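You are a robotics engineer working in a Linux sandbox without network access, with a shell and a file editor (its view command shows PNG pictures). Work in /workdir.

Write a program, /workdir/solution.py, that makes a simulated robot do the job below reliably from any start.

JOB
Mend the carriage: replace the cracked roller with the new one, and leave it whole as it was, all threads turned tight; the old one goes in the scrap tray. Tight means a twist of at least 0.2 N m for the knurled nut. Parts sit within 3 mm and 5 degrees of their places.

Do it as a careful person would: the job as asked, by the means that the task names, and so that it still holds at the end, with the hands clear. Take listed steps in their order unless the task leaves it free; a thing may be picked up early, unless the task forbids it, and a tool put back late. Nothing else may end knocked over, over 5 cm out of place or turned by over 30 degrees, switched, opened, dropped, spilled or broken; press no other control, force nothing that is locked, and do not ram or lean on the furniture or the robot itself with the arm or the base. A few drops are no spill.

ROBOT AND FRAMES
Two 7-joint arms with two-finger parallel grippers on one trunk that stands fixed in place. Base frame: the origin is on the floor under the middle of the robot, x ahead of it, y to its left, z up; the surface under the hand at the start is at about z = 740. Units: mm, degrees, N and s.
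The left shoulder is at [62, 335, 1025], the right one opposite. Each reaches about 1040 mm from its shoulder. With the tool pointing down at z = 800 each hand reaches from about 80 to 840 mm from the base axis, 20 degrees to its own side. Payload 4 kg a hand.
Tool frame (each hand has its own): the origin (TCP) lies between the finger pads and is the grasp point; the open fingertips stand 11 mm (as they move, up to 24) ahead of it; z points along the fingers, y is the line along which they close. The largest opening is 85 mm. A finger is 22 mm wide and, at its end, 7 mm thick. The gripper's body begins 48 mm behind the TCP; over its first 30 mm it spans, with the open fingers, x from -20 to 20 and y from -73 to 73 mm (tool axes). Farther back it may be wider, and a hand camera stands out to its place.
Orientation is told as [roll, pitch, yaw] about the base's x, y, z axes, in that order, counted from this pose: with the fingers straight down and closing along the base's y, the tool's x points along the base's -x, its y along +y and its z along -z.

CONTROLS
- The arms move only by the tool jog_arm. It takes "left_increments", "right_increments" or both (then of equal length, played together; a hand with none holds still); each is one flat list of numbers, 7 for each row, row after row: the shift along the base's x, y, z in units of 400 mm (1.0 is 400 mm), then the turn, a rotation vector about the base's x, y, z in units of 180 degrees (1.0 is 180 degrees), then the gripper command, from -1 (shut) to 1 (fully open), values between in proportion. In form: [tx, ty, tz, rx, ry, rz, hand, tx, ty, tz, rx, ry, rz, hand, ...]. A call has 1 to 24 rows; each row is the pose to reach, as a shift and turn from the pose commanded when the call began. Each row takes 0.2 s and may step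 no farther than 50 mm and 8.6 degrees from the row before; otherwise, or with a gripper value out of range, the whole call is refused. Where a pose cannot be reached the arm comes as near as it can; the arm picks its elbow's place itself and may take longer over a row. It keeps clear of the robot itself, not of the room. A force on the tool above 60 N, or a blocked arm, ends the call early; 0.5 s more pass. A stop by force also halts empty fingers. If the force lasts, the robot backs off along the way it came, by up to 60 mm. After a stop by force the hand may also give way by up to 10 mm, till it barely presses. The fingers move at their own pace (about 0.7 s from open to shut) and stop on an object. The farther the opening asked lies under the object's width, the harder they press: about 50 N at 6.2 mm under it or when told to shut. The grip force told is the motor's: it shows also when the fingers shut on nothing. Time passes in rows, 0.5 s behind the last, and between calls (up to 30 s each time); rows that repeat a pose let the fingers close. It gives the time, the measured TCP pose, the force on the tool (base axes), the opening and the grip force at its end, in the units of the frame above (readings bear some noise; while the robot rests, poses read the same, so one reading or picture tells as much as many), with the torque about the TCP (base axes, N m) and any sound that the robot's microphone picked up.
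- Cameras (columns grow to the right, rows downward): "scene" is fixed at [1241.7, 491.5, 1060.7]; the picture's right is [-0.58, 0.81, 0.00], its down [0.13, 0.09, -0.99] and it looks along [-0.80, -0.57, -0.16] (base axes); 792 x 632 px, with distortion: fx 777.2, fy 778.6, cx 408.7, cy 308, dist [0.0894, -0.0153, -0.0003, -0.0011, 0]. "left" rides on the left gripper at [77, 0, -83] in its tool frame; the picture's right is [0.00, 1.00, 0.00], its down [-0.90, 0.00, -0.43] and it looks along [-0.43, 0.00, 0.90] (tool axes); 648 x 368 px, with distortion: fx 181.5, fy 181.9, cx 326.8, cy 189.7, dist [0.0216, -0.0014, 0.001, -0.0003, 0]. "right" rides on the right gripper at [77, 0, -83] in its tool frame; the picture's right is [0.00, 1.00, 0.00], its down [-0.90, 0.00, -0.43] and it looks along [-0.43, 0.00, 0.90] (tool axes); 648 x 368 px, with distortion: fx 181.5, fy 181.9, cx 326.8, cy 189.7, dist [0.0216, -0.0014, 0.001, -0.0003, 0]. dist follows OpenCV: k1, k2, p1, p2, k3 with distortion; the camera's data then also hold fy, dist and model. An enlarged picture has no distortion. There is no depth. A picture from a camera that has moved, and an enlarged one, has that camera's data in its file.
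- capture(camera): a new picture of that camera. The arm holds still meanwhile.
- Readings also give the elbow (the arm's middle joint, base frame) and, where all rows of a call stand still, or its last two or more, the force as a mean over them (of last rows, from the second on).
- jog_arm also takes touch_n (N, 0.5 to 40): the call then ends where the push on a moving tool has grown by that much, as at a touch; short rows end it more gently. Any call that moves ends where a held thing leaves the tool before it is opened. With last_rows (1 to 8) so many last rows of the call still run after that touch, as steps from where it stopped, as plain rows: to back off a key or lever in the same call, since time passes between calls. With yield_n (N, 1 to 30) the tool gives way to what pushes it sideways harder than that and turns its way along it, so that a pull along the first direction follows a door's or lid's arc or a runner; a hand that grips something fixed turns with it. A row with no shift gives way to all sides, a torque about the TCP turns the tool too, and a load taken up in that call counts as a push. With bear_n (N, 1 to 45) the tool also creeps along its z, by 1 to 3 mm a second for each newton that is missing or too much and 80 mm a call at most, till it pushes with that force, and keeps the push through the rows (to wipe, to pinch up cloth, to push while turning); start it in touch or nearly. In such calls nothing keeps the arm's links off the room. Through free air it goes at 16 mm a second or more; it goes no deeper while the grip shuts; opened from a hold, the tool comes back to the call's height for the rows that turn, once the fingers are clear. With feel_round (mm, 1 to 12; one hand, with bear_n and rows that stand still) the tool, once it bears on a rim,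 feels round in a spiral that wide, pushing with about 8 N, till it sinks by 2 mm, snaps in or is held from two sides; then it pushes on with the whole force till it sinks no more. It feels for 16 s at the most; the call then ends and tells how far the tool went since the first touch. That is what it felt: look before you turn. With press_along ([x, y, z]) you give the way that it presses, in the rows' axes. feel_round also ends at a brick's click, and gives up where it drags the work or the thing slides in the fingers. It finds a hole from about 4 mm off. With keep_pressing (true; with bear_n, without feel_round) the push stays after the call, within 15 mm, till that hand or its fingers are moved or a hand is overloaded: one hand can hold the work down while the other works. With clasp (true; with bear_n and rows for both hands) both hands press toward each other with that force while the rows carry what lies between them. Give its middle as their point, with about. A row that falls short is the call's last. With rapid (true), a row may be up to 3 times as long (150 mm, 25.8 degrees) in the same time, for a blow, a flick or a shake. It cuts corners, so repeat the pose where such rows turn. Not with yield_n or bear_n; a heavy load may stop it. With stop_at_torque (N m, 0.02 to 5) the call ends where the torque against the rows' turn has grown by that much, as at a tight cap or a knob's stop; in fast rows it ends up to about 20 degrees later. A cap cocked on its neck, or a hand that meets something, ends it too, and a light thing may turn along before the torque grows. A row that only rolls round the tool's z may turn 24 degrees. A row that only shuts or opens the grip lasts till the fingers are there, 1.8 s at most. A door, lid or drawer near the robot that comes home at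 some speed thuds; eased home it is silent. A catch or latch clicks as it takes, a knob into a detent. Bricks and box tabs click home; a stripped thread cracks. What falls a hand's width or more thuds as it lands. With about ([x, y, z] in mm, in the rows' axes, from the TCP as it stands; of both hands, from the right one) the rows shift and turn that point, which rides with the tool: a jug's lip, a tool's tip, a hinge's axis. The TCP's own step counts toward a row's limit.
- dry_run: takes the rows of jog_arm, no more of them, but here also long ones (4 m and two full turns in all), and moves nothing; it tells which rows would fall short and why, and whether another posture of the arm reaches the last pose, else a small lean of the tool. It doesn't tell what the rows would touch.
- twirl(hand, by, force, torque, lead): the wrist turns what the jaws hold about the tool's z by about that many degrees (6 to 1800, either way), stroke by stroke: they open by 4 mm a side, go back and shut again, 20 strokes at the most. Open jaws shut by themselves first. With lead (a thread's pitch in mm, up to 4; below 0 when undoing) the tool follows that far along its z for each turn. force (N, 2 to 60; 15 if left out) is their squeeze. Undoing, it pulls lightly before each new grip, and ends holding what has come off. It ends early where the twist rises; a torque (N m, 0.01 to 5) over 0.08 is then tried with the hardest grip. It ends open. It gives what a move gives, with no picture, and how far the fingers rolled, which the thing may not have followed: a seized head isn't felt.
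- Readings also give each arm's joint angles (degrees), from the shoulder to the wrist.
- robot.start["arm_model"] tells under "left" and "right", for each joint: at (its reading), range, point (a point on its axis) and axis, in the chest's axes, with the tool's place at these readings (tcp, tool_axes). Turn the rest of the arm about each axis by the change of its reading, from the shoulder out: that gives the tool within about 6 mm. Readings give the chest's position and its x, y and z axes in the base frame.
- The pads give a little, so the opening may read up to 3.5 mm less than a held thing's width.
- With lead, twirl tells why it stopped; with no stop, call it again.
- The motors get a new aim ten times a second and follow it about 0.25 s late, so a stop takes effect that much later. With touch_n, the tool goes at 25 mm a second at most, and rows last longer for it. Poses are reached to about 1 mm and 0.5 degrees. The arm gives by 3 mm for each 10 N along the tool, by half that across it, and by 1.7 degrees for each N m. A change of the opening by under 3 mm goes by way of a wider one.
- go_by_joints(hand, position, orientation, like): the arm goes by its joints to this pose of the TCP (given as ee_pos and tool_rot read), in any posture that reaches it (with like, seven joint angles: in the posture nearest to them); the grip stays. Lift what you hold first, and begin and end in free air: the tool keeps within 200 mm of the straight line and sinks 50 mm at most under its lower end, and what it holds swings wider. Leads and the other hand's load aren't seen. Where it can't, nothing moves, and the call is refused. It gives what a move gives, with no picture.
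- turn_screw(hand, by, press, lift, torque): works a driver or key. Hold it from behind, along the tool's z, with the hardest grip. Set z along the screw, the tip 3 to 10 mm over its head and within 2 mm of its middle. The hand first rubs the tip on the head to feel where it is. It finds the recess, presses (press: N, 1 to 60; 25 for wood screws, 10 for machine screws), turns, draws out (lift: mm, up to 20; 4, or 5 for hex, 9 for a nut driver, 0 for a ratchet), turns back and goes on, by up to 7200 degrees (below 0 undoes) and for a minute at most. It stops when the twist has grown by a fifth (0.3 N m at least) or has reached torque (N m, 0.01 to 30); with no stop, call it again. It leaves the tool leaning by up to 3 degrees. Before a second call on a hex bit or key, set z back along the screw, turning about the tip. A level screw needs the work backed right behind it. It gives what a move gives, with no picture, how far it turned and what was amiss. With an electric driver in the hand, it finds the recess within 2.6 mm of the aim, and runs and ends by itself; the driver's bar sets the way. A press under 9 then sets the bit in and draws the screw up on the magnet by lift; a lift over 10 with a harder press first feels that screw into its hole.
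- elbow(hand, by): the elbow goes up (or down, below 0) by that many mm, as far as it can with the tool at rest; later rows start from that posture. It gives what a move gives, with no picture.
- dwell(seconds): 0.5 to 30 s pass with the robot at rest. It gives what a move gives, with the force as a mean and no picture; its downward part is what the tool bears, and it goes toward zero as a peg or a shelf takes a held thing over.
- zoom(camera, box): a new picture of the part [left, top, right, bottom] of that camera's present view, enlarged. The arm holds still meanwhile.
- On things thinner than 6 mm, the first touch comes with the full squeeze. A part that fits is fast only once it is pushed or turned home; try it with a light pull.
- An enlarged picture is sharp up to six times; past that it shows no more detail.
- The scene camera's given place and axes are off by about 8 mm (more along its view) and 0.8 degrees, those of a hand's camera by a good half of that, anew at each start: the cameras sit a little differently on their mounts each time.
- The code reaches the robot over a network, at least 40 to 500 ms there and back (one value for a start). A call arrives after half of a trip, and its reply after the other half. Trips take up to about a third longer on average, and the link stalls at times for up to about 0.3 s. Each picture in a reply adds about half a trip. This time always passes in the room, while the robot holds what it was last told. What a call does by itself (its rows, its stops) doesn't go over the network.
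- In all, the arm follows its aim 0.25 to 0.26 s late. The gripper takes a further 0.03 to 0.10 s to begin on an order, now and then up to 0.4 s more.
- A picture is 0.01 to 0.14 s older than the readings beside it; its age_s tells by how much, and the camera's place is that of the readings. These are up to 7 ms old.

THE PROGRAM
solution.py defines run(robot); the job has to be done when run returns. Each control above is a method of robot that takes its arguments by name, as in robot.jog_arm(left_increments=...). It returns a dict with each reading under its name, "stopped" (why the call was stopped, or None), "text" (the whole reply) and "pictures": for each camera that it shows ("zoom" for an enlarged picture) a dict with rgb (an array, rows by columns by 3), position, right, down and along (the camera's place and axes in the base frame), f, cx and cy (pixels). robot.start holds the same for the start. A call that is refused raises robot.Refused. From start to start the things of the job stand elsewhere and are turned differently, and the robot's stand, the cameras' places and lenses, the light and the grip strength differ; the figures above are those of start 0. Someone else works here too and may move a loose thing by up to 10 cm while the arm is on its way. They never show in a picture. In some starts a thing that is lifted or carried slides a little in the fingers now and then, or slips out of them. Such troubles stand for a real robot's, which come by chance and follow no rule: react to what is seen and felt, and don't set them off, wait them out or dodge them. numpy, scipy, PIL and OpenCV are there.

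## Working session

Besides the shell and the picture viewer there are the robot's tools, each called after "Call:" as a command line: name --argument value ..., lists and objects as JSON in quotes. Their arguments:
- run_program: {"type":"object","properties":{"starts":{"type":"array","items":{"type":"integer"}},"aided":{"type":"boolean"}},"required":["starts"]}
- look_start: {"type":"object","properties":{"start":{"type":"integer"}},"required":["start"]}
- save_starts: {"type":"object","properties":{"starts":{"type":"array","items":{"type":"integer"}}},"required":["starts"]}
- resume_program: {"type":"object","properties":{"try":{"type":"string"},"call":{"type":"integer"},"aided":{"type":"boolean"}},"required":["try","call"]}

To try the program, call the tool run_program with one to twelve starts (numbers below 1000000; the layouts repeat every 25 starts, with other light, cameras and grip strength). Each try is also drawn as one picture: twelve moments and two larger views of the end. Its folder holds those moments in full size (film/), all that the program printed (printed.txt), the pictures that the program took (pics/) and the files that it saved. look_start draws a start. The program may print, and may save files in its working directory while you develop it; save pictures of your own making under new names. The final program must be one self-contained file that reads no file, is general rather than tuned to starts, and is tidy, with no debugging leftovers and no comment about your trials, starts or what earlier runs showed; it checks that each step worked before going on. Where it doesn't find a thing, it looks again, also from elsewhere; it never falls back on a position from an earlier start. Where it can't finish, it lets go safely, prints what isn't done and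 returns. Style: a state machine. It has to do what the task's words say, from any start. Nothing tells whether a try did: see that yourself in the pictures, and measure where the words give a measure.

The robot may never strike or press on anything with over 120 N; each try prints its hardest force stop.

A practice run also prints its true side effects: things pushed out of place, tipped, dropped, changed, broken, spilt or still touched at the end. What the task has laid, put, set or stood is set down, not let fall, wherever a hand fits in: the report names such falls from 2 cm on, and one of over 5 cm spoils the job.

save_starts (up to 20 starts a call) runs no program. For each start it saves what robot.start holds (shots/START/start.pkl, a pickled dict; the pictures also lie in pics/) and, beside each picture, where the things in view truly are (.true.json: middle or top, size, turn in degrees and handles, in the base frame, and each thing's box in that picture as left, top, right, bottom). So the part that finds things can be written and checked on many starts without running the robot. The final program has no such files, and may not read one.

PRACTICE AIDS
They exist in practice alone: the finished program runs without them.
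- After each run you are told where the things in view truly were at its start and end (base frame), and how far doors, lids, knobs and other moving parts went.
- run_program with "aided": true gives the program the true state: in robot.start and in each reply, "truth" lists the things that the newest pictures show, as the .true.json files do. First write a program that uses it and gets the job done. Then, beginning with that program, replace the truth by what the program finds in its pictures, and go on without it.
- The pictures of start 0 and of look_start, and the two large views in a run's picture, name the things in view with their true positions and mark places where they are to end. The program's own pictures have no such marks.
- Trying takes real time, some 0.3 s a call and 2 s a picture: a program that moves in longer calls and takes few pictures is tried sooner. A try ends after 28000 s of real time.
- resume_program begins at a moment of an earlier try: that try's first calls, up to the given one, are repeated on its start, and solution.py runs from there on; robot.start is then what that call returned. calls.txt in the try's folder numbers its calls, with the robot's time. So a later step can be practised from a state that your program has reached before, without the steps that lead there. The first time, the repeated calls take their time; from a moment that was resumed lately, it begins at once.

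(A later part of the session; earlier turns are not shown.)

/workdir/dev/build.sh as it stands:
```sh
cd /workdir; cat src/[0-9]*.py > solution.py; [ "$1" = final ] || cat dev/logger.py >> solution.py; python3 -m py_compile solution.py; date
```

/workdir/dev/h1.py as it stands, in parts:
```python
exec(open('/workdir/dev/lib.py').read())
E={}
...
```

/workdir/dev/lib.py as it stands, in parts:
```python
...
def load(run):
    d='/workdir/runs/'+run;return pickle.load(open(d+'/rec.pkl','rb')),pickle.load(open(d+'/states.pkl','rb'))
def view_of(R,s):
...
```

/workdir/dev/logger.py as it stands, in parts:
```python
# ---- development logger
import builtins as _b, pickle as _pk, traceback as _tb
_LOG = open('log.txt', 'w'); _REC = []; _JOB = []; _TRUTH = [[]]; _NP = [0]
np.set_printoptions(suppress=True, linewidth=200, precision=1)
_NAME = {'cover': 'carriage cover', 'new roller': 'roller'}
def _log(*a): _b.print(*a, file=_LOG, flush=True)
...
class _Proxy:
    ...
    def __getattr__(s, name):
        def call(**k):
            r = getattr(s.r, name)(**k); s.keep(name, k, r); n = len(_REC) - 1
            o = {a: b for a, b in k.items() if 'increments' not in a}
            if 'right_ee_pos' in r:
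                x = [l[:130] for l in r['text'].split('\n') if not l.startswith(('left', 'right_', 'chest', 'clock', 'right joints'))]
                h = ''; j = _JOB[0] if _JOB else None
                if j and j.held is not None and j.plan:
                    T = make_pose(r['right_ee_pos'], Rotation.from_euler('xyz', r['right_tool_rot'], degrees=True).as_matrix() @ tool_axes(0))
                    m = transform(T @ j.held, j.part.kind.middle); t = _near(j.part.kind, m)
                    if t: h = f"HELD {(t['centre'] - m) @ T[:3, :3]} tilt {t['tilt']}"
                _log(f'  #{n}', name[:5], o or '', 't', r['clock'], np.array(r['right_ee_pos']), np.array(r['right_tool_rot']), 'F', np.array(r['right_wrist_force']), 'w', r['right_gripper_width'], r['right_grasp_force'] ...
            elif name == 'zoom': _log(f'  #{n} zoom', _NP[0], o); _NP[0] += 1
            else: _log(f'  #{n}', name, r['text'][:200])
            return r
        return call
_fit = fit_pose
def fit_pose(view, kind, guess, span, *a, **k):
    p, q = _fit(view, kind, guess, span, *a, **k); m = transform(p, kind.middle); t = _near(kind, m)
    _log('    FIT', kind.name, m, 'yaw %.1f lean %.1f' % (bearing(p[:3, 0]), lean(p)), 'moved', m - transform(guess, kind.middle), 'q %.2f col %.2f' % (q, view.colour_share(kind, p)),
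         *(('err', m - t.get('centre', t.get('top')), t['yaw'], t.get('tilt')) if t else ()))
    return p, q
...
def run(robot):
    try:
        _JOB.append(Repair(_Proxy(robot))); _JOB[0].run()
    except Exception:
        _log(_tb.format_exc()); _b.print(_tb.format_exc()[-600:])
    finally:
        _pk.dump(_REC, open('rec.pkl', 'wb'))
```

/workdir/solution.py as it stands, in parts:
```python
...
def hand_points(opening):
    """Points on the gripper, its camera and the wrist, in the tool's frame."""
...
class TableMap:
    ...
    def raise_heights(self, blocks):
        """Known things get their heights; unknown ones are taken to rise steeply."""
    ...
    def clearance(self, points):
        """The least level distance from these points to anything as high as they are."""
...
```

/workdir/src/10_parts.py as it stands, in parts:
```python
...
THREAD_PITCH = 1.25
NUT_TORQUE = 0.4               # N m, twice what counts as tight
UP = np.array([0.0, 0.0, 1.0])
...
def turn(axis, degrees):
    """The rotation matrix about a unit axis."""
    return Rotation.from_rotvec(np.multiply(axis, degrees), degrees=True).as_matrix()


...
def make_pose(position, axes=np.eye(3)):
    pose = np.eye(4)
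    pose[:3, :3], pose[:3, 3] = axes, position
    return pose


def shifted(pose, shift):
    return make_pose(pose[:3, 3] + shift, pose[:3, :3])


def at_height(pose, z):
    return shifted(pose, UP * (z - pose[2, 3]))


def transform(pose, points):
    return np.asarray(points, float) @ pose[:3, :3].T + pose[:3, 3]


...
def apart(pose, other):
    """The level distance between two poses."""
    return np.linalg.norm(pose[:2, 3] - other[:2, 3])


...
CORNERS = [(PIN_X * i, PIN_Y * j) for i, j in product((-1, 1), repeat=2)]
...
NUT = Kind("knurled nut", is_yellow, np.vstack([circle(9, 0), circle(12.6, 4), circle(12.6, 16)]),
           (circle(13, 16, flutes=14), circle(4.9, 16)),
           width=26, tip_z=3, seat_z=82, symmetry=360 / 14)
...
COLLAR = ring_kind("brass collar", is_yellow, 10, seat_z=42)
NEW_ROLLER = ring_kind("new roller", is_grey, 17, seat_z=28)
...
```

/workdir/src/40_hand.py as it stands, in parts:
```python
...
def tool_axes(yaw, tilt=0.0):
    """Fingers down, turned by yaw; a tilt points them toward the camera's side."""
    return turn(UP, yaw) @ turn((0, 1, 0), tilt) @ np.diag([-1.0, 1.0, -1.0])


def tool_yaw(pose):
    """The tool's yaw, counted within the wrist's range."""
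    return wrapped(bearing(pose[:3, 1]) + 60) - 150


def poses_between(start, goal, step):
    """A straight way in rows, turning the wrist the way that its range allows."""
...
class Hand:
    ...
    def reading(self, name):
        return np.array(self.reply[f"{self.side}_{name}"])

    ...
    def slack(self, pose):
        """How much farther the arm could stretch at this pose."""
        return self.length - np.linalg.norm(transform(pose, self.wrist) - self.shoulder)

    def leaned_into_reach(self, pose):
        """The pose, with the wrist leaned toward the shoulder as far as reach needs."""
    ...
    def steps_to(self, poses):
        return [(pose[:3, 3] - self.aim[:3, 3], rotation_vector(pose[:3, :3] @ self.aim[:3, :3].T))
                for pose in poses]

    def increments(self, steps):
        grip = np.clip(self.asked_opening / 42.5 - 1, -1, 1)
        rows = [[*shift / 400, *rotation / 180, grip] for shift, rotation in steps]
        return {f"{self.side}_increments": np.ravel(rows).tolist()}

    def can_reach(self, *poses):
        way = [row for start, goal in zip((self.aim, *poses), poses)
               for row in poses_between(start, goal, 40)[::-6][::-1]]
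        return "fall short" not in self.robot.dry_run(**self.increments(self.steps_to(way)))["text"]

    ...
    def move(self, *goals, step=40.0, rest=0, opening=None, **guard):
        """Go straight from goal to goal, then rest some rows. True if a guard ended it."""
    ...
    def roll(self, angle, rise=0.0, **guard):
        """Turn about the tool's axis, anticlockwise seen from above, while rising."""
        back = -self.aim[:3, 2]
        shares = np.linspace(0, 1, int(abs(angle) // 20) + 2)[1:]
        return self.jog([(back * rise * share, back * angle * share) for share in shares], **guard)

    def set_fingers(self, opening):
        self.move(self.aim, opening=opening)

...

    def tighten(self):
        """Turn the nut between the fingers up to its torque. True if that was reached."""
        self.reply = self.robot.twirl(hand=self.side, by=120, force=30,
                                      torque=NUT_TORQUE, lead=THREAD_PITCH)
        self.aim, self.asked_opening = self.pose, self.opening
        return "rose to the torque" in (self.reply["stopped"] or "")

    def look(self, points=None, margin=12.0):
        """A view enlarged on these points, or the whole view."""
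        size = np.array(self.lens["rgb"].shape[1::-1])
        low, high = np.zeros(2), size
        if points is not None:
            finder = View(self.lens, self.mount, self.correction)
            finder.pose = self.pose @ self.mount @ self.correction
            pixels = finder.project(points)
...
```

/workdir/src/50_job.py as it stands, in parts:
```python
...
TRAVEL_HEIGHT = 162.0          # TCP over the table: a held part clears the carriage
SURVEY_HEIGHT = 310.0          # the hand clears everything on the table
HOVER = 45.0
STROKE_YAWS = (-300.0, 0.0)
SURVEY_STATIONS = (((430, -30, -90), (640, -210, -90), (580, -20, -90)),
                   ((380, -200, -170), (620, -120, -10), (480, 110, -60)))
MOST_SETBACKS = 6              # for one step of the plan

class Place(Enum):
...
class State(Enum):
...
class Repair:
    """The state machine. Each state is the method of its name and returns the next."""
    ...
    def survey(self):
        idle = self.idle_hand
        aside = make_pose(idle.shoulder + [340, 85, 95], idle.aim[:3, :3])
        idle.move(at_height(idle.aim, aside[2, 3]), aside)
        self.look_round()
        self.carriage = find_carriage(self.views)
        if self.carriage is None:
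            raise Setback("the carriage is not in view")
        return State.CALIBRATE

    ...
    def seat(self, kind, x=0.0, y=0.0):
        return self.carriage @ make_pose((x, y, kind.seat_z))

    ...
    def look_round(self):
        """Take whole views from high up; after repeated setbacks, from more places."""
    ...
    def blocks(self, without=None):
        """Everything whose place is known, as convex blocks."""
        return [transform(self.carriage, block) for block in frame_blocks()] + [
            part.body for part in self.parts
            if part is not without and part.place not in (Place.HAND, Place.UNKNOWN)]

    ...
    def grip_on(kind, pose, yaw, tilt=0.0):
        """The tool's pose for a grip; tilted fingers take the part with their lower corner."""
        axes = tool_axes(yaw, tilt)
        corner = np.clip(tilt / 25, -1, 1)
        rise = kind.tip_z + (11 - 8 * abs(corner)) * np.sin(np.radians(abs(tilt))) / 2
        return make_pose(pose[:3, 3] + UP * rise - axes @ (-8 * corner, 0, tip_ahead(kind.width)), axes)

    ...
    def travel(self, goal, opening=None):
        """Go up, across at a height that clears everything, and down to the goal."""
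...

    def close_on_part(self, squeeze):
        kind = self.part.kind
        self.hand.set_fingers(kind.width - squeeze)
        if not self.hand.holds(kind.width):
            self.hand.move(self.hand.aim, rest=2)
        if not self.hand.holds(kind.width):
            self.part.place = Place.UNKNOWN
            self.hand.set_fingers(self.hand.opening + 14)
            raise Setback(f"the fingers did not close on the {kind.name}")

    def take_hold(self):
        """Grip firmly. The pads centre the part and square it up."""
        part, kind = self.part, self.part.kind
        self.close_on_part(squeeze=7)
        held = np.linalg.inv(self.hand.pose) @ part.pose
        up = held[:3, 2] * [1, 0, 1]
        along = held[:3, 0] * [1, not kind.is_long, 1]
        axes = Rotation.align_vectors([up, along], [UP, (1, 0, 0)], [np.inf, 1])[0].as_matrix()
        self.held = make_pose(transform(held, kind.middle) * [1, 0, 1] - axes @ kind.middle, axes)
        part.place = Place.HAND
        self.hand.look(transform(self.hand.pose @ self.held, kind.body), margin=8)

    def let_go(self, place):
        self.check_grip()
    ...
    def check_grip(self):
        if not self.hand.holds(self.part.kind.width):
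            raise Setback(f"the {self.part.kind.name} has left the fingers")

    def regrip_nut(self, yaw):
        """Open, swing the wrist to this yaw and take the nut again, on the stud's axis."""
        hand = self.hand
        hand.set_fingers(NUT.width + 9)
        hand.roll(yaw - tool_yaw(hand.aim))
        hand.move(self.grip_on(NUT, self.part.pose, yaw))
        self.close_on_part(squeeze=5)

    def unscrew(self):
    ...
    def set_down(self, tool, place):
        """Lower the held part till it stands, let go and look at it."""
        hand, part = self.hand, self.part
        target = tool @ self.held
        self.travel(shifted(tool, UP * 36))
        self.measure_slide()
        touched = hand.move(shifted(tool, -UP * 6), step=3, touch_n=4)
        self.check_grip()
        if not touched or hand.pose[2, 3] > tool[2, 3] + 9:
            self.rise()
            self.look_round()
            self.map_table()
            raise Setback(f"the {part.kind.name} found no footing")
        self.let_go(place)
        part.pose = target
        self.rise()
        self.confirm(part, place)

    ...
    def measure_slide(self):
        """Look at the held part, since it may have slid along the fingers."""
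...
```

```bash
cd /workdir; cat > dev/ed.py <<'E'
def sub(p,a,b,n=1):
    p='/workdir/'+p;s=open(p).read();assert s.count(a)>=1,('missing',a[:60]);assert n==0 or s.count(a)==n,('count',s.count(a),a[:60]);open(p,'w').write(s.replace(a,b))
def redef(p,name,new):
    """replace a def (method or function) by name"""
    import re
    p='/workdir/'+p;L=open(p).read().split('\n')
    i=[k for k,l in enumerate(L) if re.match(r'\s*def '+name+r'\(',l)];assert len(i)==1,(name,i);i=i[0]
    ind=len(L[i])-len(L[i].lstrip());j=i+1
    while j<len(L) and (not L[j].strip() or len(L[j])-len(L[j].lstrip())>ind): j+=1
    while not L[j-1].strip(): j-=1
    if not new.strip(): j+=1 if ind else 2
    L[i:j]=new.strip('\n').split('\n') if new.strip() else [];open(p,'w').write('\n'.join(L))
E
python3 - <<'E'
exec(open('dev/ed.py').read())
H='src/40_hand.py';J='src/50_job.py'
redef(H,'tighten','''
    def tighten(self):
        """Turn a snug nut on in small steps. Returns the twist that it bears then."""
        twists = [0.0]
        while len(twists) < 12 and np.mean(twists[-2:]) < NUT_TORQUE:
            self.move(self.aim @ make_pose(0, turn(UP, 3)), rest=2)
            twists.append(-self.reading("ft_torque")[2])
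        return np.mean(twists[-2:])

    def go_by_joints(self, position, yaw, **posture):
        self.reply = self.robot.go_by_joints(hand=self.side, position=list(map(float, position)),
                                             orientation=[0, 0, yaw], **posture)
        self.aim = self.pose
''')
sub(J,'''        idle.move(at_height(idle.aim, aside[2, 3]), aside)
''','''        idle.move(at_height(idle.aim, aside[2, 3]), aside)
        if self.hand.reading("joint angles")[6] < 0 or self.setbacks:
            x, y, yaw = SURVEY_STATIONS[0][0]
            self.hand.move(self.hand.leaned_into_reach(at_height(self.hand.aim, aside[2, 3])))
            self.hand.go_by_joints((x, y, aside[2, 3]), yaw, like=WORKING_POSTURE)
''')
sub(J,"MOST_SETBACKS = 6 ","WORKING_POSTURE = [15, 28, -40, 75, 18, 83, 36]    # leaves the wrist room for whole strokes\nMOST_SETBACKS = 6 ")
sub(J,'''        self.hand.look(transform(self.hand.pose @ self.held, kind.body), margin=8)

''','''        self.measure_held(across=6)

''')
redef(J,'measure_slide','''
    def measure_held(self, across=0.0, along=0.0):
        """Look how far the held part lies off, either across the pads or along the fingers."""
        kind = self.part.kind
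        self.check_grip()
        view = self.hand.look(transform(self.hand.pose @ self.held, kind.body), margin=8)
        span = (across, 0.8, along, 0, 0, 0 if kind.is_long else kind.symmetry / 2)
        pose, match = fit_pose(view, kind, view.tool @ self.held, span, view.tool[:3, :3])
        if match > 0.5:
            offset = (np.linalg.inv(view.tool) @ pose - self.held)[:3, 3]
            self.held = shifted(self.held, offset * [1, 0, 1])
''')
sub(J,"self.measure_slide()","self.measure_held(along=10)",2)
sub(J,"def close_on_part(self, squeeze):","def close_on_part(self):")
sub(J,"kind.width - squeeze","kind.width - SQUEEZE")
sub(J,"self.close_on_part(squeeze=7)","self.close_on_part()")
sub(J,"self.close_on_part(squeeze=5)","self.close_on_part()")
sub(J,"HOVER = 45.0\n","HOVER = 45.0\nSQUEEZE = 7.0                  # asking this much under a part's width gives the hardest grip\n")
sub(J,'''            hand.set_fingers(NUT.width + 9)
            hand.move(self.grip_on(NUT, nut.pose, np.clip(tool_yaw(hand.aim), -160, -40)))
            if hand.tighten():
                return State.CHECK_SEAT
''','''            self.regrip_nut(np.clip(tool_yaw(hand.aim), -200, -40))
            if hand.tighten() > 0.25:
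                hand.set_fingers(NUT.width + 12)
                return State.CHECK_SEAT
''')
sub('src/10_parts.py',"NUT_TORQUE = 0.4               # N m, twice what counts as tight","NUT_TORQUE = 0.33              # N m, well over what counts as tight")
L='dev/logger.py'
sub(L,"elif name == 'zoom': _log(f'  #{n} zoom', _NP[0], o); _NP[0] += 1","""elif name == 'zoom':
                _log(f'  #{n} zoom', _NP[0]); j = _JOB[0]
                _ST.append(dict(i=n, n=_NP[0], held=j.held, kind=j.part.kind.name if j.plan else None, corr=j.hand.correction, mount=j.hand.mount, opening=j.hand.opening,
                                by=_sys._getframe(2).f_code.co_name, stack=[f.name for f in _tb.extract_stack()][-8:], carriage=j.carriage, tag=_TAG[0], part=j.parts.index(j.part) if j.plan else None,
                                parts=[(p.kind.name, p.seat, p.pose, p.place.name) for p in j.parts])); _NP[0] += 1""")
sub(L,"import builtins as _b,","import sys as _sys, builtins as _b,")
sub(L,"_NP = [0]","_NP = [0]; _ST = []; _TAG = [None]; _CLS = [Repair]")
sub(L,"_JOB.append(Repair(_Proxy(robot)))","_JOB.append(_CLS[0](_Proxy(robot)))")
sub(L,"_pk.dump(_REC, open('rec.pkl', 'wb'))","_pk.dump(_REC, open('rec.pkl', 'wb')); _pk.dump(_ST, open('states.pkl', 'wb'))")
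open('dev/build.sh','w').write('cd /workdir; cat src/[0-9]*.py > solution.py; [ "$1" = final ] || cat dev/logger.py $1 >> solution.py; python3 -m py_compile solution.py; date\n')
sub('dev/lib.py',"return pickle.load(open(d+'/rec.pkl','rb')),pickle.load(open(d+'/states.pkl','rb'))","""S=pickle.load(open(d+'/states.pkl','rb'))
    for s,f in zip(S,sorted(glob.glob(d+'/pics/*_zoom.png'),key=lambda f:int(f.split('/')[-1].split('_')[0]))): s['file']=f
    return pickle.load(open(d+'/rec.pkl','rb')),S""")
E
cat > dev/x_drop.py <<'E'


# ---- experiment: drop every part once, photograph where it lands
class _Drop(Repair):
    tested = False
    def unscrew(self):
        hand = self.hand
        if not self.tested:
            self.tested = True
            self.regrip_nut(-200); hand.roll(180, 0.6); self.regrip_nut(0)
            hand.roll(-300, -1, stop_at_torque=0.15); self.regrip_nut(-60)
            tw = [-hand.reading("ft_torque")[2]]
            for _ in range(16):
                hand.move(hand.aim @ make_pose(0, turn(UP, 3)), rest=2); tw.append(-hand.reading("ft_torque")[2])
                if tw[-1] > 0.7: break
            _log('TWIST', hand.reading('grasp_force'), [float(t) for t in tw])
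        return Repair.unscrew(self)
    def set_down(self, tool, place):
        hand, part = self.hand, self.part
        rng = np.random.default_rng(int(hand.reply['clock'] * 10))
        top = at_height(hand.aim, self.table.z + TRAVEL_HEIGHT); goal = shifted(tool, UP * 36)
        goals = [top, at_height(goal, top[2, 3]), goal]
        rows = [r for a, b in zip((hand.aim, *goals), goals) for r in poses_between(a, b, 40)][:24]
        k = rng.integers(0, max(len(rows) - 7, 2)); rows = rows[:k + 4]
        inc = np.array(hand.increments(hand.steps_to(rows))['right_increments']).reshape(-1, 7)
        inc[k:, 6] = (part.kind.width + 10) / 42.5 - 1
        hand.reply = hand.robot.jog_arm(right_increments=inc.ravel().tolist()); hand.aim = hand.pose if hand.reply['stopped'] else rows[-1]
        hand.asked_opening = 85.0; hand.move(hand.aim, rest=10)
        part.pose, part.place, self.held = hand.pose @ self.held, Place.UNKNOWN, None
        at = part.pose[:3, 3].copy(); _TAG[0] = ('survey', len(self.plan))
        self.look_round()
        known = [transform(p.pose, p.kind.middle) for p in self.parts if p is not part and p.place is not Place.UNKNOWN and p is not self.tray]
        known += [transform(self.seat(kk, *c), kk.middle) for kk in (COLLAR, NEW_ROLLER) for c in CORNERS if apart(self.seat(kk, *c), self.parts[-1].seat) > 5]
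        def mine():
            ts = [t for _, _, r in _REC[-6:][::-1] for t in r.get('truth', []) if t['name'] == _NAME.get(part.kind.name, part.kind.name)]
            return next((t for t in ts if min(np.linalg.norm(t['centre'] - q) for q in known) > 8), None)
        t = mine(); _log('DROP', part.kind.name, 'from', at - self.carriage[:3, 3], 'to', *((t['centre'] - self.carriage[:3, 3], 'tilt', t['tilt']) if t else ('lost',)))
        c = np.array(t['centre']) if t else np.array([0., 500, 748])
        _TAG[0] = ('close', len(self.plan)); self.table.raise_heights(self.blocks())
        for yaw in (-30, -120, -210, -300) * bool(t):
            st = make_pose(c * [1, 1, 0] + UP * (self.table.z + 175) + tool_axes(yaw)[:, 0] * 60, tool_axes(yaw)); st = hand.leaned_into_reach(st)
            if hand.slack(st) > 0 and self.table.clearance(transform(st, hand_points(85))) > 8 and hand.can_reach(st):
                try:
                    self.travel(st); hand.look(c + np.array(list(product((-1, 1), repeat=3))) * (part.kind.radius + 3), margin=15)
                except Setback: pass
        _TAG[0] = None
        part.pose, part.place = make_pose(c - part.kind.middle), place
        if part.kind is NEW_ROLLER: self.plan = []
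        self.hand.move(self.hand.leaned_into_reach(at_height(hand.aim, self.table.z + 200)))
    def scrap(self):
        self.plan[0] = (self.part, Place.TABLE); return State.PARK
    def offer(self):
        return State.PARK
_CLS[0] = _Drop
E
sh dev/build.sh dev/x_drop.py
```

```text
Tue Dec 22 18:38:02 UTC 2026
```

Call:
run_program --starts '[6,10,29,31,7,5,0,8,27,28]' --aided true

```text
start 6: the program ran to its end; ended at 813 s after 415 calls; force stops 0; side effects: none; picture: runs/009_start6/film.png
truly, at the start (base frame, mm): roller middle [787.0, -1.0, 747.0], turned -80.0 degrees; brass collar middle [718.0, -130.0, 789.0], turned 180.0 degrees; roller middle [622.0, -130.0, 775.0], turned -180.0 degrees; brass collar middle [622.0, -130.0, 789.0], turned 180.0 degrees; roller middle [718.0, -184.0, 775.0], turned -180.0 degrees; brass collar middle [718.0, -184.0, 789.0], turned 180.0 degrees; roller middle [622.0, -184.0, 775.0], turned -180.0 degrees; brass collar middle [622.0, -184.0, 789.0], turned 180.0 degrees; carriage cover middle [670.0, -157.0, 804.0], turned -180.0 degrees; belt clamp middle [670.0, -157.0, 817.0], turned -180.0 degrees; knurled nut middle [697.0, -157.0, 830.0], turned -180.0 degrees; thread cap middle [697.0, -157.0, 852.0], turned -180.0 degrees; knurled nut middle [643.0, -157.0, 830.0], turned 180.0 degrees; thread cap middle [643.0, -157.0, 852.0], turned -180.0 degrees; cracked roller middle [718.0, -130.0, 775.0], turned -180.0 degrees; scrap tray top [376.0, -158.0, 744.0], turned 170.0 degrees
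truly, at the end (base frame, mm): roller middle [787.0, -2.0, 747.0], turned -81.0 degrees; brass collar middle [670.0, -35.0, 763.0], turned -179.0 degrees; roller middle [622.0, -130.0, 775.0], turned 179.0 degrees; brass collar middle [622.0, -130.0, 789.0], turned 179.0 degrees; roller middle [718.0, -184.0, 775.0], turned 180.0 degrees; brass collar middle [718.0, -184.0, 789.0], turned 180.0 degrees; roller middle [622.0, -184.0, 775.0], turned -180.0 degrees; brass collar middle [622.0, -184.0, 789.0], turned 180.0 degrees; carriage cover middle [614.0, -78.0, 748.0], turned 176.0 degrees; belt clamp middle [651.0, 127.0, 745.0], turned 172.0 degrees; knurled nut middle [597.0, 94.0, 748.0], turned 28.0 degrees; thread cap middle [718.0, 34.0, 748.0], turned 10.0 degrees; knurled nut middle [668.0, -34.0, 748.0], turned 21.0 degrees; thread cap middle [705.0, -38.0, 748.0], turned -22.0 degrees; cracked roller middle [813.0, -233.0, 747.0], turned 168.0 degrees; scrap tray top [376.0, -158.0, 744.0], turned 170.0 degrees
The carriage is mended; the cracked roller is in the scrap tray.

start 10: the program ran to its end; ended at 721 s after 422 calls; force stops 0; side effects: roller worn was dropped, not set down; picture: runs/009_start10/film.png
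truly, at the start (base frame, mm): roller middle [552.0, -173.0, 747.0], turned -80.0 degrees; brass collar middle [668.0, -80.0, 789.0], turned -180.0 degrees; roller middle [572.0, -80.0, 775.0], turned -180.0 degrees; brass collar middle [572.0, -80.0, 789.0], turned -180.0 degrees; roller middle [668.0, -134.0, 775.0], turned -180.0 degrees; brass collar middle [668.0, -134.0, 789.0], turned -180.0 degrees; roller middle [572.0, -134.0, 775.0], turned -180.0 degrees; brass collar middle [572.0, -134.0, 789.0], turned -180.0 degrees; carriage cover middle [620.0, -107.0, 804.0], turned -180.0 degrees; belt clamp middle [620.0, -107.0, 817.0], turned -180.0 degrees; knurled nut middle [647.0, -107.0, 830.0], turned -180.0 degrees; thread cap middle [647.0, -107.0, 852.0], turned -180.0 degrees; knurled nut middle [593.0, -107.0, 830.0], turned -180.0 degrees; thread cap middle [593.0, -107.0, 852.0], turned -180.0 degrees; cracked roller middle [668.0, -80.0, 775.0], turned -180.0 degrees; scrap tray top [427.0, -150.0, 744.0], turned -158.0 degrees
truly, at the end (base frame, mm): roller middle [614.0, -193.0, 747.0], turned -41.0 degrees; brass collar middle [775.0, -88.0, 750.0], turned -95.0 degrees; roller middle [572.0, -80.0, 775.0], turned -180.0 degrees; brass collar middle [572.0, -80.0, 789.0], turned -180.0 degrees; roller middle [668.0, -134.0, 775.0], turned -180.0 degrees; brass collar middle [668.0, -134.0, 789.0], turned -180.0 degrees; roller middle [572.0, -134.0, 775.0], turned -180.0 degrees; brass collar middle [572.0, -134.0, 789.0], turned -180.0 degrees; carriage cover middle [529.0, -15.0, 748.0], turned -178.0 degrees; belt clamp middle [529.0, -15.0, 761.0], turned -178.0 degrees; knurled nut middle [555.0, -14.0, 774.0], turned 92.0 degrees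; thread cap middle [662.0, -173.0, 748.0], turned -57.0 degrees; knurled nut middle [504.0, -16.0, 774.0], turned 31.0 degrees; thread cap middle [611.0, -25.0, 748.0], turned 179.0 degrees; cracked roller middle [721.0, -185.0, 747.0], turned -178.0 degrees; scrap tray top [427.0, -150.0, 744.0], turned -158.0 degrees
The carriage is mended; the cracked roller is in the scrap tray.

start 29: the program ran to its end; ended at 732 s after 347 calls; force stops 0; side effects: carriage cap on the floor; picture: runs/009_start29/film.png
truly, at the start (base frame, mm): roller middle [697.0, -228.0, 747.0], turned -79.0 degrees; brass collar middle [668.0, -80.0, 789.0], turned -180.0 degrees; roller middle [572.0, -80.0, 775.0], turned -180.0 degrees; brass collar middle [572.0, -80.0, 789.0], turned -180.0 degrees; roller middle [668.0, -134.0, 775.0], turned -180.0 degrees; brass collar middle [668.0, -134.0, 789.0], turned -180.0 degrees; roller middle [572.0, -134.0, 775.0], turned -180.0 degrees; brass collar middle [572.0, -134.0, 789.0], turned -180.0 degrees; carriage cover middle [620.0, -107.0, 804.0], turned -180.0 degrees; belt clamp middle [620.0, -107.0, 817.0], turned -180.0 degrees; knurled nut middle [647.0, -107.0, 830.0], turned -180.0 degrees; thread cap middle [647.0, -107.0, 852.0], turned -180.0 degrees; knurled nut middle [593.0, -107.0, 830.0], turned -180.0 degrees; thread cap middle [593.0, -107.0, 852.0], turned -180.0 degrees; cracked roller middle [668.0, -80.0, 775.0], turned -180.0 degrees; scrap tray top [447.0, -190.0, 744.0], turned -154.0 degrees
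truly, at the end (base frame, mm): roller middle [697.0, -228.0, 747.0], turned -79.0 degrees; brass collar middle [668.0, -80.0, 789.0], turned -180.0 degrees; roller middle [572.0, -80.0, 775.0], turned -180.0 degrees; brass collar middle [572.0, -80.0, 789.0], turned -180.0 degrees; roller middle [668.0, -134.0, 775.0], turned -180.0 degrees; brass collar middle [668.0, -134.0, 789.0], turned -180.0 degrees; roller middle [572.0, -134.0, 775.0], turned -180.0 degrees; brass collar middle [572.0, -134.0, 789.0], turned -180.0 degrees; carriage cover middle [620.0, -107.0, 804.0], turned 180.0 degrees; belt clamp middle [620.0, -107.0, 817.0], turned 180.0 degrees; knurled nut middle [630.0, -177.0, 748.0], turned -43.0 degrees; thread cap middle [669.0, 20.0, 748.0], turned 13.0 degrees; knurled nut middle [204.0, 87.0, 753.0], turned -52.0 degrees; thread cap middle [167.0, 196.0, 8.0], turned -76.0 degrees; cracked roller middle [668.0, -80.0, 775.0], turned -180.0 degrees; scrap tray top [447.0, -190.0, 744.0], turned -154.0 degrees
grasp: the hand cannot get at the brass collar
grasp: the hand cannot get at the brass collar
grasp: the hand cannot get at the brass collar
grasp: the hand cannot get at the brass collar
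grasp: the hand cannot get at the brass collar
grasp: the hand cannot get at the brass collar
grasp: the hand cannot get at the brass collar
Not done: the brass collar is in the carriage, to be put on the table.
Not done: the cracked roller is in the carriage, to be put in the scrap tray.
Not done: the new roller is on the table, to be put in the carriage.
Not done: the brass collar is in the carriage, to be put in the carriage.
Not done: the cover is on the table, to be put in the carriage.
Not done: the belt clamp is on the table, to be put in the carriage.
Not done: the knurled nut is on the table, to be put in the carriage.
Not done: the knurled nut is on the table, to be put in the carriage.
Not done: the thread cap is on the table, to be put in the carriage.
Not done: the thread cap is on the table, to be put in the carriage.

start 31: the program ran to its end; ended at 616 s after 346 calls; force stops 0; side effects: none; picture: runs/009_start31/film.png
truly, at the start (base frame, mm): roller middle [787.0, 0.0, 747.0], turned -80.0 degrees; brass collar middle [718.0, -130.0, 789.0], turned -180.0 degrees; roller middle [622.0, -130.0, 775.0], turned -180.0 degrees; brass collar middle [622.0, -130.0, 789.0], turned -180.0 degrees; roller middle [718.0, -184.0, 775.0], turned -180.0 degrees; brass collar middle [718.0, -184.0, 789.0], turned -180.0 degrees; roller middle [622.0, -184.0, 775.0], turned -180.0 degrees; brass collar middle [622.0, -184.0, 789.0], turned -180.0 degrees; carriage cover middle [670.0, -157.0, 804.0], turned -180.0 degrees; belt clamp middle [670.0, -157.0, 817.0], turned -180.0 degrees; knurled nut middle [697.0, -157.0, 830.0], turned -180.0 degrees; thread cap middle [697.0, -157.0, 852.0], turned -180.0 degrees; knurled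 nut middle [643.0, -157.0, 830.0], turned -180.0 degrees; thread cap middle [643.0, -157.0, 852.0], turned -180.0 degrees; cracked roller middle [718.0, -130.0, 775.0], turned -180.0 degrees; scrap tray top [377.0, -158.0, 744.0], turned 170.0 degrees
truly, at the end (base frame, mm): roller middle [787.0, 0.0, 747.0], turned -80.0 degrees; brass collar middle [718.0, -130.0, 789.0], turned -180.0 degrees; roller middle [622.0, -130.0, 775.0], turned -180.0 degrees; brass collar middle [622.0, -130.0, 789.0], turned -180.0 degrees; roller middle [718.0, -184.0, 775.0], turned -180.0 degrees; brass collar middle [718.0, -184.0, 789.0], turned -180.0 degrees; roller middle [622.0, -184.0, 775.0], turned -180.0 degrees; brass collar middle [622.0, -184.0, 789.0], turned -180.0 degrees; carriage cover middle [670.0, -156.0, 804.0], turned -180.0 degrees; belt clamp middle [625.0, -78.0, 745.0], turned -129.0 degrees; knurled nut middle [672.0, -42.0, 748.0], turned 57.0 degrees; thread cap middle [806.0, 93.0, 748.0], turned -170.0 degrees; knurled nut middle [650.0, -98.0, 748.0], turned 47.0 degrees; thread cap middle [642.0, -126.0, 748.0], turned -90.0 degrees; cracked roller middle [718.0, -130.0, 775.0], turned -180.0 degrees; scrap tray top [377.0, -158.0, 744.0], turned 170.0 degrees
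grasp: the hand cannot get at the brass collar
grasp: the hand cannot get at the brass collar
grasp: the hand cannot get at the brass collar
grasp: the hand cannot get at the brass collar
grasp: the hand cannot get at the brass collar
grasp: the hand cannot get at the brass collar
grasp: the hand cannot get at the brass collar
Not done: the brass collar is in the carriage, to be put on the table.
Not done: the cracked roller is in the carriage, to be put in the scrap tray.
Not done: the new roller is on the table, to be put in the carriage.
Not done: the brass collar is in the carriage, to be put in the carriage.
Not done: the cover is on the table, to be put in the carriage.
Not done: the belt clamp is on the table, to be put in the carriage.
Not done: the knurled nut is on the table, to be put in the carriage.
Not done: the knurled nut is on the table, to be put in the carriage.
Not done: the thread cap is on the table, to be put in the carriage.
Not done: the thread cap is on the table, to be put in the carriage.

start 7: the program ran to its end; ended at 637 s after 379 calls; force stops 0; side effects: carriage nut on the floor; carriage cap on the floor; picture: runs/009_start7/film.png
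truly, at the start (base frame, mm): roller middle [486.0, 18.0, 747.0], turned 72.0 degrees; brass collar middle [668.0, -130.0, 789.0], turned -180.0 degrees; roller middle [572.0, -130.0, 775.0], turned -180.0 degrees; brass collar middle [572.0, -130.0, 789.0], turned -180.0 degrees; roller middle [668.0, -184.0, 775.0], turned -180.0 degrees; brass collar middle [668.0, -184.0, 789.0], turned -180.0 degrees; roller middle [572.0, -184.0, 775.0], turned -180.0 degrees; brass collar middle [572.0, -184.0, 789.0], turned -180.0 degrees; carriage cover middle [620.0, -157.0, 804.0], turned -180.0 degrees; belt clamp middle [620.0, -157.0, 817.0], turned -180.0 degrees; knurled nut middle [647.0, -157.0, 830.0], turned -180.0 degrees; thread cap middle [647.0, -157.0, 852.0], turned -180.0 degrees; knurled nut middle [593.0, -157.0, 830.0], turned -180.0 degrees; thread cap middle [593.0, -157.0, 852.0], turned -180.0 degrees; cracked roller middle [668.0, -130.0, 775.0], turned -180.0 degrees; scrap tray top [306.0, -176.0, 744.0], turned 145.0 degrees
truly, at the end (base frame, mm): roller middle [486.0, 18.0, 747.0], turned 72.0 degrees; brass collar middle [668.0, -130.0, 789.0], turned 165.0 degrees; roller middle [572.0, -130.0, 775.0], turned 178.0 degrees; brass collar middle [572.0, -130.0, 789.0], turned 178.0 degrees; roller middle [668.0, -184.0, 775.0], turned -180.0 degrees; brass collar middle [668.0, -184.0, 789.0], turned -180.0 degrees; roller middle [572.0, -184.0, 775.0], turned 180.0 degrees; brass collar middle [572.0, -184.0, 789.0], turned 180.0 degrees; carriage cover middle [618.0, -47.0, 757.0], turned -168.0 degrees; belt clamp middle [726.0, 11.0, 745.0], turned -35.0 degrees; knurled nut middle [-344.0, 4420.0, 13.0], turned -122.0 degrees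; thread cap middle [737.0, 66.0, 748.0], turned -179.0 degrees; knurled nut middle [564.0, -65.0, 748.0], turned -90.0 degrees; thread cap middle [-184.0, -411.0, 8.0], turned 87.0 degrees; cracked roller middle [668.0, -130.0, 775.0], turned 179.0 degrees; scrap tray top [306.0, -176.0, 744.0], turned 145.0 degrees
grasp: the hand cannot get at the cracked roller
grasp: the hand cannot get at the cracked roller
grasp: the hand cannot get at the cracked roller
grasp: the hand cannot get at the cracked roller
grasp: the hand cannot get at the cracked roller
grasp: the hand cannot get at the cracked roller
grasp: the hand cannot get at the cracked roller
Not done: the cracked roller is in the carriage, to be put in the scrap tray.
Not done: the new roller is on the table, to be put in the carriage.
Not done: the brass collar is on the table, to be put in the carriage.
Not done: the cover is on the table, to be put in the carriage.
Not done: the belt clamp is on the table, to be put in the carriage.
Not done: the knurled nut is on the table, to be put in the carriage.
Not done: the knurled nut is on the table, to be put in the carriage.
Not done: the thread cap is on the table, to be put in the carriage.
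Not done: the thread cap is on the table, to be put in the carriage.

start 5: the program ran to its end; ended at 715 s after 416 calls; force stops 0; side effects: roller worn was dropped, not set down; picture: runs/009_start5/film.png
truly, at the start (base frame, mm): roller middle [620.0, 89.0, 747.0], turned -63.0 degrees; brass collar middle [668.0, -30.0, 789.0], turned 180.0 degrees; roller middle [572.0, -30.0, 775.0], turned -180.0 degrees; brass collar middle [572.0, -30.0, 789.0], turned 180.0 degrees; roller middle [668.0, -84.0, 775.0], turned -180.0 degrees; roller middle [572.0, -84.0, 775.0], turned -180.0 degrees; brass collar middle [572.0, -84.0, 789.0], turned 180.0 degrees; carriage cover middle [620.0, -57.0, 804.0], turned -180.0 degrees; belt clamp middle [620.0, -57.0, 817.0], turned -180.0 degrees; knurled nut middle [647.0, -57.0, 830.0], turned -180.0 degrees; thread cap middle [647.0, -57.0, 852.0], turned -180.0 degrees; knurled nut middle [593.0, -57.0, 830.0], turned 180.0 degrees; thread cap middle [593.0, -57.0, 852.0], turned -180.0 degrees; cracked roller middle [668.0, -30.0, 775.0], turned -180.0 degrees; scrap tray top [406.0, -47.0, 744.0], turned 166.0 degrees; leaflet middle [557.0, -294.0, 873.0], turned 166.0 degrees
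truly, at the end (base frame, mm): roller middle [638.0, 77.0, 747.0], turned -68.0 degrees; brass collar middle [749.0, -105.0, 750.0], turned -98.0 degrees; roller middle [572.0, -30.0, 775.0], turned -180.0 degrees; brass collar middle [572.0, -30.0, 789.0], turned 180.0 degrees; roller middle [668.0, -84.0, 775.0], turned 180.0 degrees; brass collar middle [668.0, -84.0, 789.0], turned 180.0 degrees; roller middle [572.0, -84.0, 775.0], turned -180.0 degrees; brass collar middle [572.0, -84.0, 789.0], turned 180.0 degrees; carriage cover middle [538.0, 31.0, 748.0], turned -179.0 degrees; belt clamp middle [539.0, 31.0, 761.0], turned -180.0 degrees; knurled nut middle [808.0, -78.0, 748.0], turned -110.0 degrees; thread cap middle [597.0, -167.0, 748.0], turned 34.0 degrees; knurled nut middle [527.0, 82.0, 748.0], turned 1.0 degrees; thread cap middle [558.0, -110.0, 748.0], turned -130.0 degrees; cracked roller middle [688.0, -109.0, 747.0], turned -179.0 degrees; scrap tray top [406.0, -47.0, 744.0], turned 166.0 degrees
The carriage is mended; the cracked roller is in the scrap tray.

start 0: the program ran to its end; ended at 661 s after 336 calls; force stops 0; side effects: carriage cap on the floor; picture: runs/009_start0/film.png
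truly, at the start (base frame, mm): roller middle [822.0, -137.0, 747.0], turned -26.0 degrees; brass collar middle [668.0, -80.0, 789.0], turned -180.0 degrees; roller middle [572.0, -80.0, 775.0], turned -180.0 degrees; brass collar middle [572.0, -80.0, 789.0], turned -180.0 degrees; roller middle [668.0, -134.0, 775.0], turned -180.0 degrees; brass collar middle [668.0, -134.0, 789.0], turned -180.0 degrees; roller middle [572.0, -134.0, 775.0], turned -180.0 degrees; brass collar middle [572.0, -134.0, 789.0], turned -180.0 degrees; carriage cover middle [620.0, -107.0, 804.0], turned -180.0 degrees; belt clamp middle [620.0, -107.0, 817.0], turned -180.0 degrees; knurled nut middle [647.0, -107.0, 830.0], turned -180.0 degrees; thread cap middle [647.0, -107.0, 852.0], turned -180.0 degrees; knurled nut middle [593.0, -107.0, 830.0], turned -180.0 degrees; thread cap middle [593.0, -107.0, 852.0], turned -180.0 degrees; cracked roller middle [668.0, -80.0, 775.0], turned -180.0 degrees; scrap tray top [432.0, 37.0, 744.0], turned -86.0 degrees
truly, at the end (base frame, mm): roller middle [822.0, -137.0, 747.0], turned -26.0 degrees; brass collar middle [668.0, -80.0, 789.0], turned -180.0 degrees; roller middle [572.0, -80.0, 775.0], turned -180.0 degrees; brass collar middle [572.0, -80.0, 789.0], turned -180.0 degrees; roller middle [668.0, -134.0, 775.0], turned -180.0 degrees; brass collar middle [668.0, -134.0, 789.0], turned -180.0 degrees; roller middle [572.0, -134.0, 775.0], turned 180.0 degrees; brass collar middle [572.0, -134.0, 789.0], turned 180.0 degrees; carriage cover middle [620.0, -107.0, 804.0], turned -180.0 degrees; belt clamp middle [620.0, -106.0, 817.0], turned 180.0 degrees; knurled nut middle [734.0, -127.0, 748.0], turned 57.0 degrees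; thread cap middle [669.0, 13.0, 748.0], turned 127.0 degrees; knurled nut middle [389.0, -62.0, 748.0], turned 151.0 degrees; thread cap middle [715.0, 220.0, 8.0], turned 177.0 degrees; cracked roller middle [668.0, -80.0, 775.0], turned -180.0 degrees; scrap tray top [421.0, 69.0, 744.0], turned -90.0 degrees
grasp: the hand cannot get at the brass collar
grasp: the hand cannot get at the brass collar
grasp: the hand cannot get at the brass collar
grasp: the hand cannot get at the brass collar
grasp: the hand cannot get at the brass collar
grasp: the hand cannot get at the brass collar
grasp: the hand cannot get at the brass collar
Not done: the brass collar is in the carriage, to be put on the table.
Not done: the cracked roller is in the carriage, to be put in the scrap tray.
Not done: the new roller is on the table, to be put in the carriage.
Not done: the brass collar is in the carriage, to be put in the carriage.
Not done: the cover is on the table, to be put in the carriage.
Not done: the belt clamp is on the table, to be put in the carriage.
Not done: the knurled nut is on the table, to be put in the carriage.
Not done: the knurled nut is on the table, to be put in the carriage.
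Not done: the thread cap is on the table, to be put in the carriage.
Not done: the thread cap is on the table, to be put in the carriage.

start 8: the program ran to its end; ended at 647 s after 333 calls; force stops 0; side effects: carriage nut on the floor; picture: runs/009_start8/film.png
truly, at the start (base frame, mm): roller middle [656.0, -126.0, 747.0], turned 43.0 degrees; brass collar middle [668.0, -30.0, 789.0], turned 180.0 degrees; roller middle [572.0, -30.0, 775.0], turned -180.0 degrees; brass collar middle [572.0, -30.0, 789.0], turned 180.0 degrees; roller middle [668.0, -84.0, 775.0], turned -180.0 degrees; brass collar middle [668.0, -84.0, 789.0], turned 180.0 degrees; roller middle [572.0, -84.0, 775.0], turned -180.0 degrees; brass collar middle [572.0, -84.0, 789.0], turned 180.0 degrees; carriage cover middle [620.0, -57.0, 804.0], turned -180.0 degrees; belt clamp middle [620.0, -57.0, 817.0], turned -180.0 degrees; knurled nut middle [647.0, -57.0, 830.0], turned -180.0 degrees; thread cap middle [647.0, -57.0, 852.0], turned -180.0 degrees; knurled nut middle [593.0, -57.0, 830.0], turned 180.0 degrees; thread cap middle [593.0, -57.0, 852.0], turned -180.0 degrees; cracked roller middle [668.0, -30.0, 775.0], turned -180.0 degrees; scrap tray top [277.0, -108.0, 744.0], turned -178.0 degrees
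truly, at the end (base frame, mm): roller middle [656.0, -126.0, 747.0], turned 43.0 degrees; brass collar middle [668.0, -30.0, 789.0], turned 180.0 degrees; roller middle [572.0, -30.0, 775.0], turned 180.0 degrees; brass collar middle [572.0, -30.0, 789.0], turned 180.0 degrees; roller middle [668.0, -84.0, 775.0], turned -180.0 degrees; brass collar middle [668.0, -84.0, 789.0], turned 180.0 degrees; roller middle [572.0, -84.0, 775.0], turned -180.0 degrees; brass collar middle [572.0, -84.0, 789.0], turned -180.0 degrees; carriage cover middle [620.0, -57.0, 804.0], turned 180.0 degrees; belt clamp middle [620.0, -57.0, 817.0], turned -180.0 degrees; thread cap middle [700.0, -8.0, 748.0], turned 22.0 degrees; knurled nut middle [593.0, -57.0, 838.0], turned 37.0 degrees; thread cap middle [727.0, -22.0, 748.0], turned 146.0 degrees; cracked roller middle [668.0, -30.0, 775.0], turned 180.0 degrees; scrap tray top [277.0, -108.0, 744.0], turned -178.0 degrees; leaflet middle [521.0, -301.0, 873.0], turned 175.0 degrees
grasp: the hand cannot get at the brass collar
grasp: the hand cannot get at the brass collar
grasp: the hand cannot get at the brass collar
grasp: the hand cannot get at the brass collar
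grasp: the hand cannot get at the brass collar
grasp: the hand cannot get at the brass collar
grasp: the hand cannot get at the brass collar
Not done: the brass collar is in the carriage, to be put on the table.
Not done: the cracked roller is in the carriage, to be put in the scrap tray.
Not done: the new roller is on the table, to be put in the carriage.
Not done: the brass collar is in the carriage, to be put in the carriage.
Not done: the cover is on the table, to be put in the carriage.
Not done: the belt clamp is on the table, to be put in the carriage.
Not done: the knurled nut is on the table, to be put in the carriage.
Not done: the knurled nut is on the table, to be put in the carriage.
Not done: the thread cap is on the table, to be put in the carriage.
Not done: the thread cap is on the table, to be put in the carriage.

start 27: the program ran to its end; ended at 616 s after 354 calls; force stops 0; side effects: carriage cap on the floor; picture: runs/009_start27/film.png
truly, at the start (base frame, mm): roller middle [759.0, 66.0, 747.0], turned -43.0 degrees; brass collar middle [668.0, -30.0, 789.0], turned -180.0 degrees; roller middle [572.0, -30.0, 775.0], turned -180.0 degrees; brass collar middle [572.0, -30.0, 789.0], turned -180.0 degrees; roller middle [668.0, -84.0, 775.0], turned -180.0 degrees; brass collar middle [668.0, -84.0, 789.0], turned -180.0 degrees; roller middle [572.0, -84.0, 775.0], turned -180.0 degrees; brass collar middle [572.0, -84.0, 789.0], turned -180.0 degrees; carriage cover middle [620.0, -57.0, 804.0], turned -180.0 degrees; belt clamp middle [620.0, -57.0, 817.0], turned -180.0 degrees; knurled nut middle [647.0, -57.0, 830.0], turned -180.0 degrees; thread cap middle [647.0, -57.0, 852.0], turned -180.0 degrees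; knurled nut middle [593.0, -57.0, 830.0], turned -180.0 degrees; thread cap middle [593.0, -57.0, 852.0], turned -180.0 degrees; cracked roller middle [668.0, -30.0, 775.0], turned -180.0 degrees; scrap tray top [441.0, 35.0, 744.0], turned -177.0 degrees
truly, at the end (base frame, mm): roller middle [759.0, 66.0, 747.0], turned -43.0 degrees; brass collar middle [668.0, -30.0, 789.0], turned -180.0 degrees; roller middle [572.0, -30.0, 775.0], turned -180.0 degrees; brass collar middle [572.0, -30.0, 789.0], turned -180.0 degrees; roller middle [668.0, -84.0, 775.0], turned -180.0 degrees; brass collar middle [668.0, -84.0, 789.0], turned -180.0 degrees; roller middle [572.0, -84.0, 775.0], turned -180.0 degrees; brass collar middle [572.0, -84.0, 789.0], turned -180.0 degrees; carriage cover middle [620.0, -57.0, 804.0], turned -180.0 degrees; belt clamp middle [584.0, -170.0, 745.0], turned 36.0 degrees; knurled nut middle [651.0, -134.0, 753.0], turned -95.0 degrees; thread cap middle [672.0, -137.0, 748.0], turned -123.0 degrees; knurled nut middle [610.0, 80.0, 748.0], turned 123.0 degrees; thread cap middle [955.0, 587.0, 8.0], turned 159.0 degrees; cracked roller middle [668.0, -30.0, 775.0], turned -180.0 degrees; scrap tray top [441.0, 35.0, 744.0], turned -177.0 degrees
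grasp: the hand cannot get at the brass collar
grasp: the hand cannot get at the brass collar
grasp: the hand cannot get at the brass collar
grasp: the hand cannot get at the brass collar
grasp: the hand cannot get at the brass collar
grasp: the hand cannot get at the brass collar
grasp: the hand cannot get at the brass collar
Not done: the brass collar is in the carriage, to be put on the table.
Not done: the cracked roller is in the carriage, to be put in the scrap tray.
Not done: the new roller is on the table, to be put in the carriage.
Not done: the brass collar is in the carriage, to be put in the carriage.
Not done: the cover is on the table, to be put in the carriage.
Not done: the belt clamp is on the table, to be put in the carriage.
Not done: the knurled nut is on the table, to be put in the carriage.
Not done: the knurled nut is on the table, to be put in the carriage.
Not done: the thread cap is on the table, to be put in the carriage.
Not done: the thread cap is on the table, to be put in the carriage.

start 28: the program ran to its end; ended at 562 s after 313 calls; force stops 0; side effects: none; picture: runs/009_start28/film.png
truly, at the start (base frame, mm): roller middle [600.0, 83.0, 747.0], turned 38.0 degrees; brass collar middle [718.0, -80.0, 789.0], turned -180.0 degrees; roller middle [622.0, -80.0, 775.0], turned -180.0 degrees; brass collar middle [622.0, -80.0, 789.0], turned -180.0 degrees; roller middle [718.0, -134.0, 775.0], turned -180.0 degrees; brass collar middle [718.0, -134.0, 789.0], turned -180.0 degrees; roller middle [622.0, -134.0, 775.0], turned -180.0 degrees; brass collar middle [622.0, -134.0, 789.0], turned -180.0 degrees; carriage cover middle [670.0, -107.0, 804.0], turned -180.0 degrees; belt clamp middle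 [670.0, -107.0, 817.0], turned -180.0 degrees; knurled nut middle [697.0, -107.0, 830.0], turned -180.0 degrees; thread cap middle [697.0, -107.0, 852.0], turned -180.0 degrees; knurled nut middle [643.0, -107.0, 830.0], turned -180.0 degrees; thread cap middle [643.0, -107.0, 852.0], turned -180.0 degrees; cracked roller middle [718.0, -80.0, 775.0], turned -180.0 degrees; scrap tray top [386.0, 11.0, 744.0], turned -155.0 degrees
truly, at the end (base frame, mm): roller middle [600.0, 83.0, 747.0], turned 38.0 degrees; brass collar middle [718.0, -80.0, 789.0], turned -180.0 degrees; roller middle [622.0, -80.0, 775.0], turned -180.0 degrees; brass collar middle [622.0, -80.0, 789.0], turned -180.0 degrees; roller middle [718.0, -134.0, 775.0], turned -180.0 degrees; brass collar middle [718.0, -134.0, 789.0], turned -180.0 degrees; roller middle [622.0, -134.0, 775.0], turned -180.0 degrees; brass collar middle [622.0, -134.0, 789.0], turned -180.0 degrees; carriage cover middle [670.0, -107.0, 804.0], turned -180.0 degrees; belt clamp middle [670.0, -107.0, 817.0], turned -180.0 degrees; knurled nut middle [371.0, 160.0, 753.0], turned -26.0 degrees; thread cap middle [685.0, -84.0, 809.0], turned -135.0 degrees; knurled nut middle [647.0, -12.0, 748.0], turned -10.0 degrees; thread cap middle [646.0, -13.0, 764.0], turned -110.0 degrees; cracked roller middle [718.0, -80.0, 775.0], turned -180.0 degrees; scrap tray top [386.0, 11.0, 744.0], turned -155.0 degrees
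grasp: the hand cannot get at the cover
grasp: the hand cannot get at the cover
grasp: the hand cannot get at the cover
grasp: the hand cannot get at the cover
grasp: the hand cannot get at the cover
grasp: the hand cannot get at the cover
grasp: the hand cannot get at the cover
Not done: the cover is in the carriage, to be put on the table.
Not done: the brass collar is in the carriage, to be put on the table.
Not done: the cracked roller is in the carriage, to be put in the scrap tray.
Not done: the new roller is on the table, to be put in the carriage.
Not done: the brass collar is in the carriage, to be put in the carriage.
Not done: the cover is in the carriage, to be put in the carriage.
Not done: the belt clamp is on the table, to be put in the carriage.
Not done: the knurled nut is on the table, to be put in the carriage.
Not done: the knurled nut is on the table, to be put in the carriage.
Not done: the thread cap is on the table, to be put in the carriage.
Not done: the thread cap is on the table, to be put in the carriage.
```

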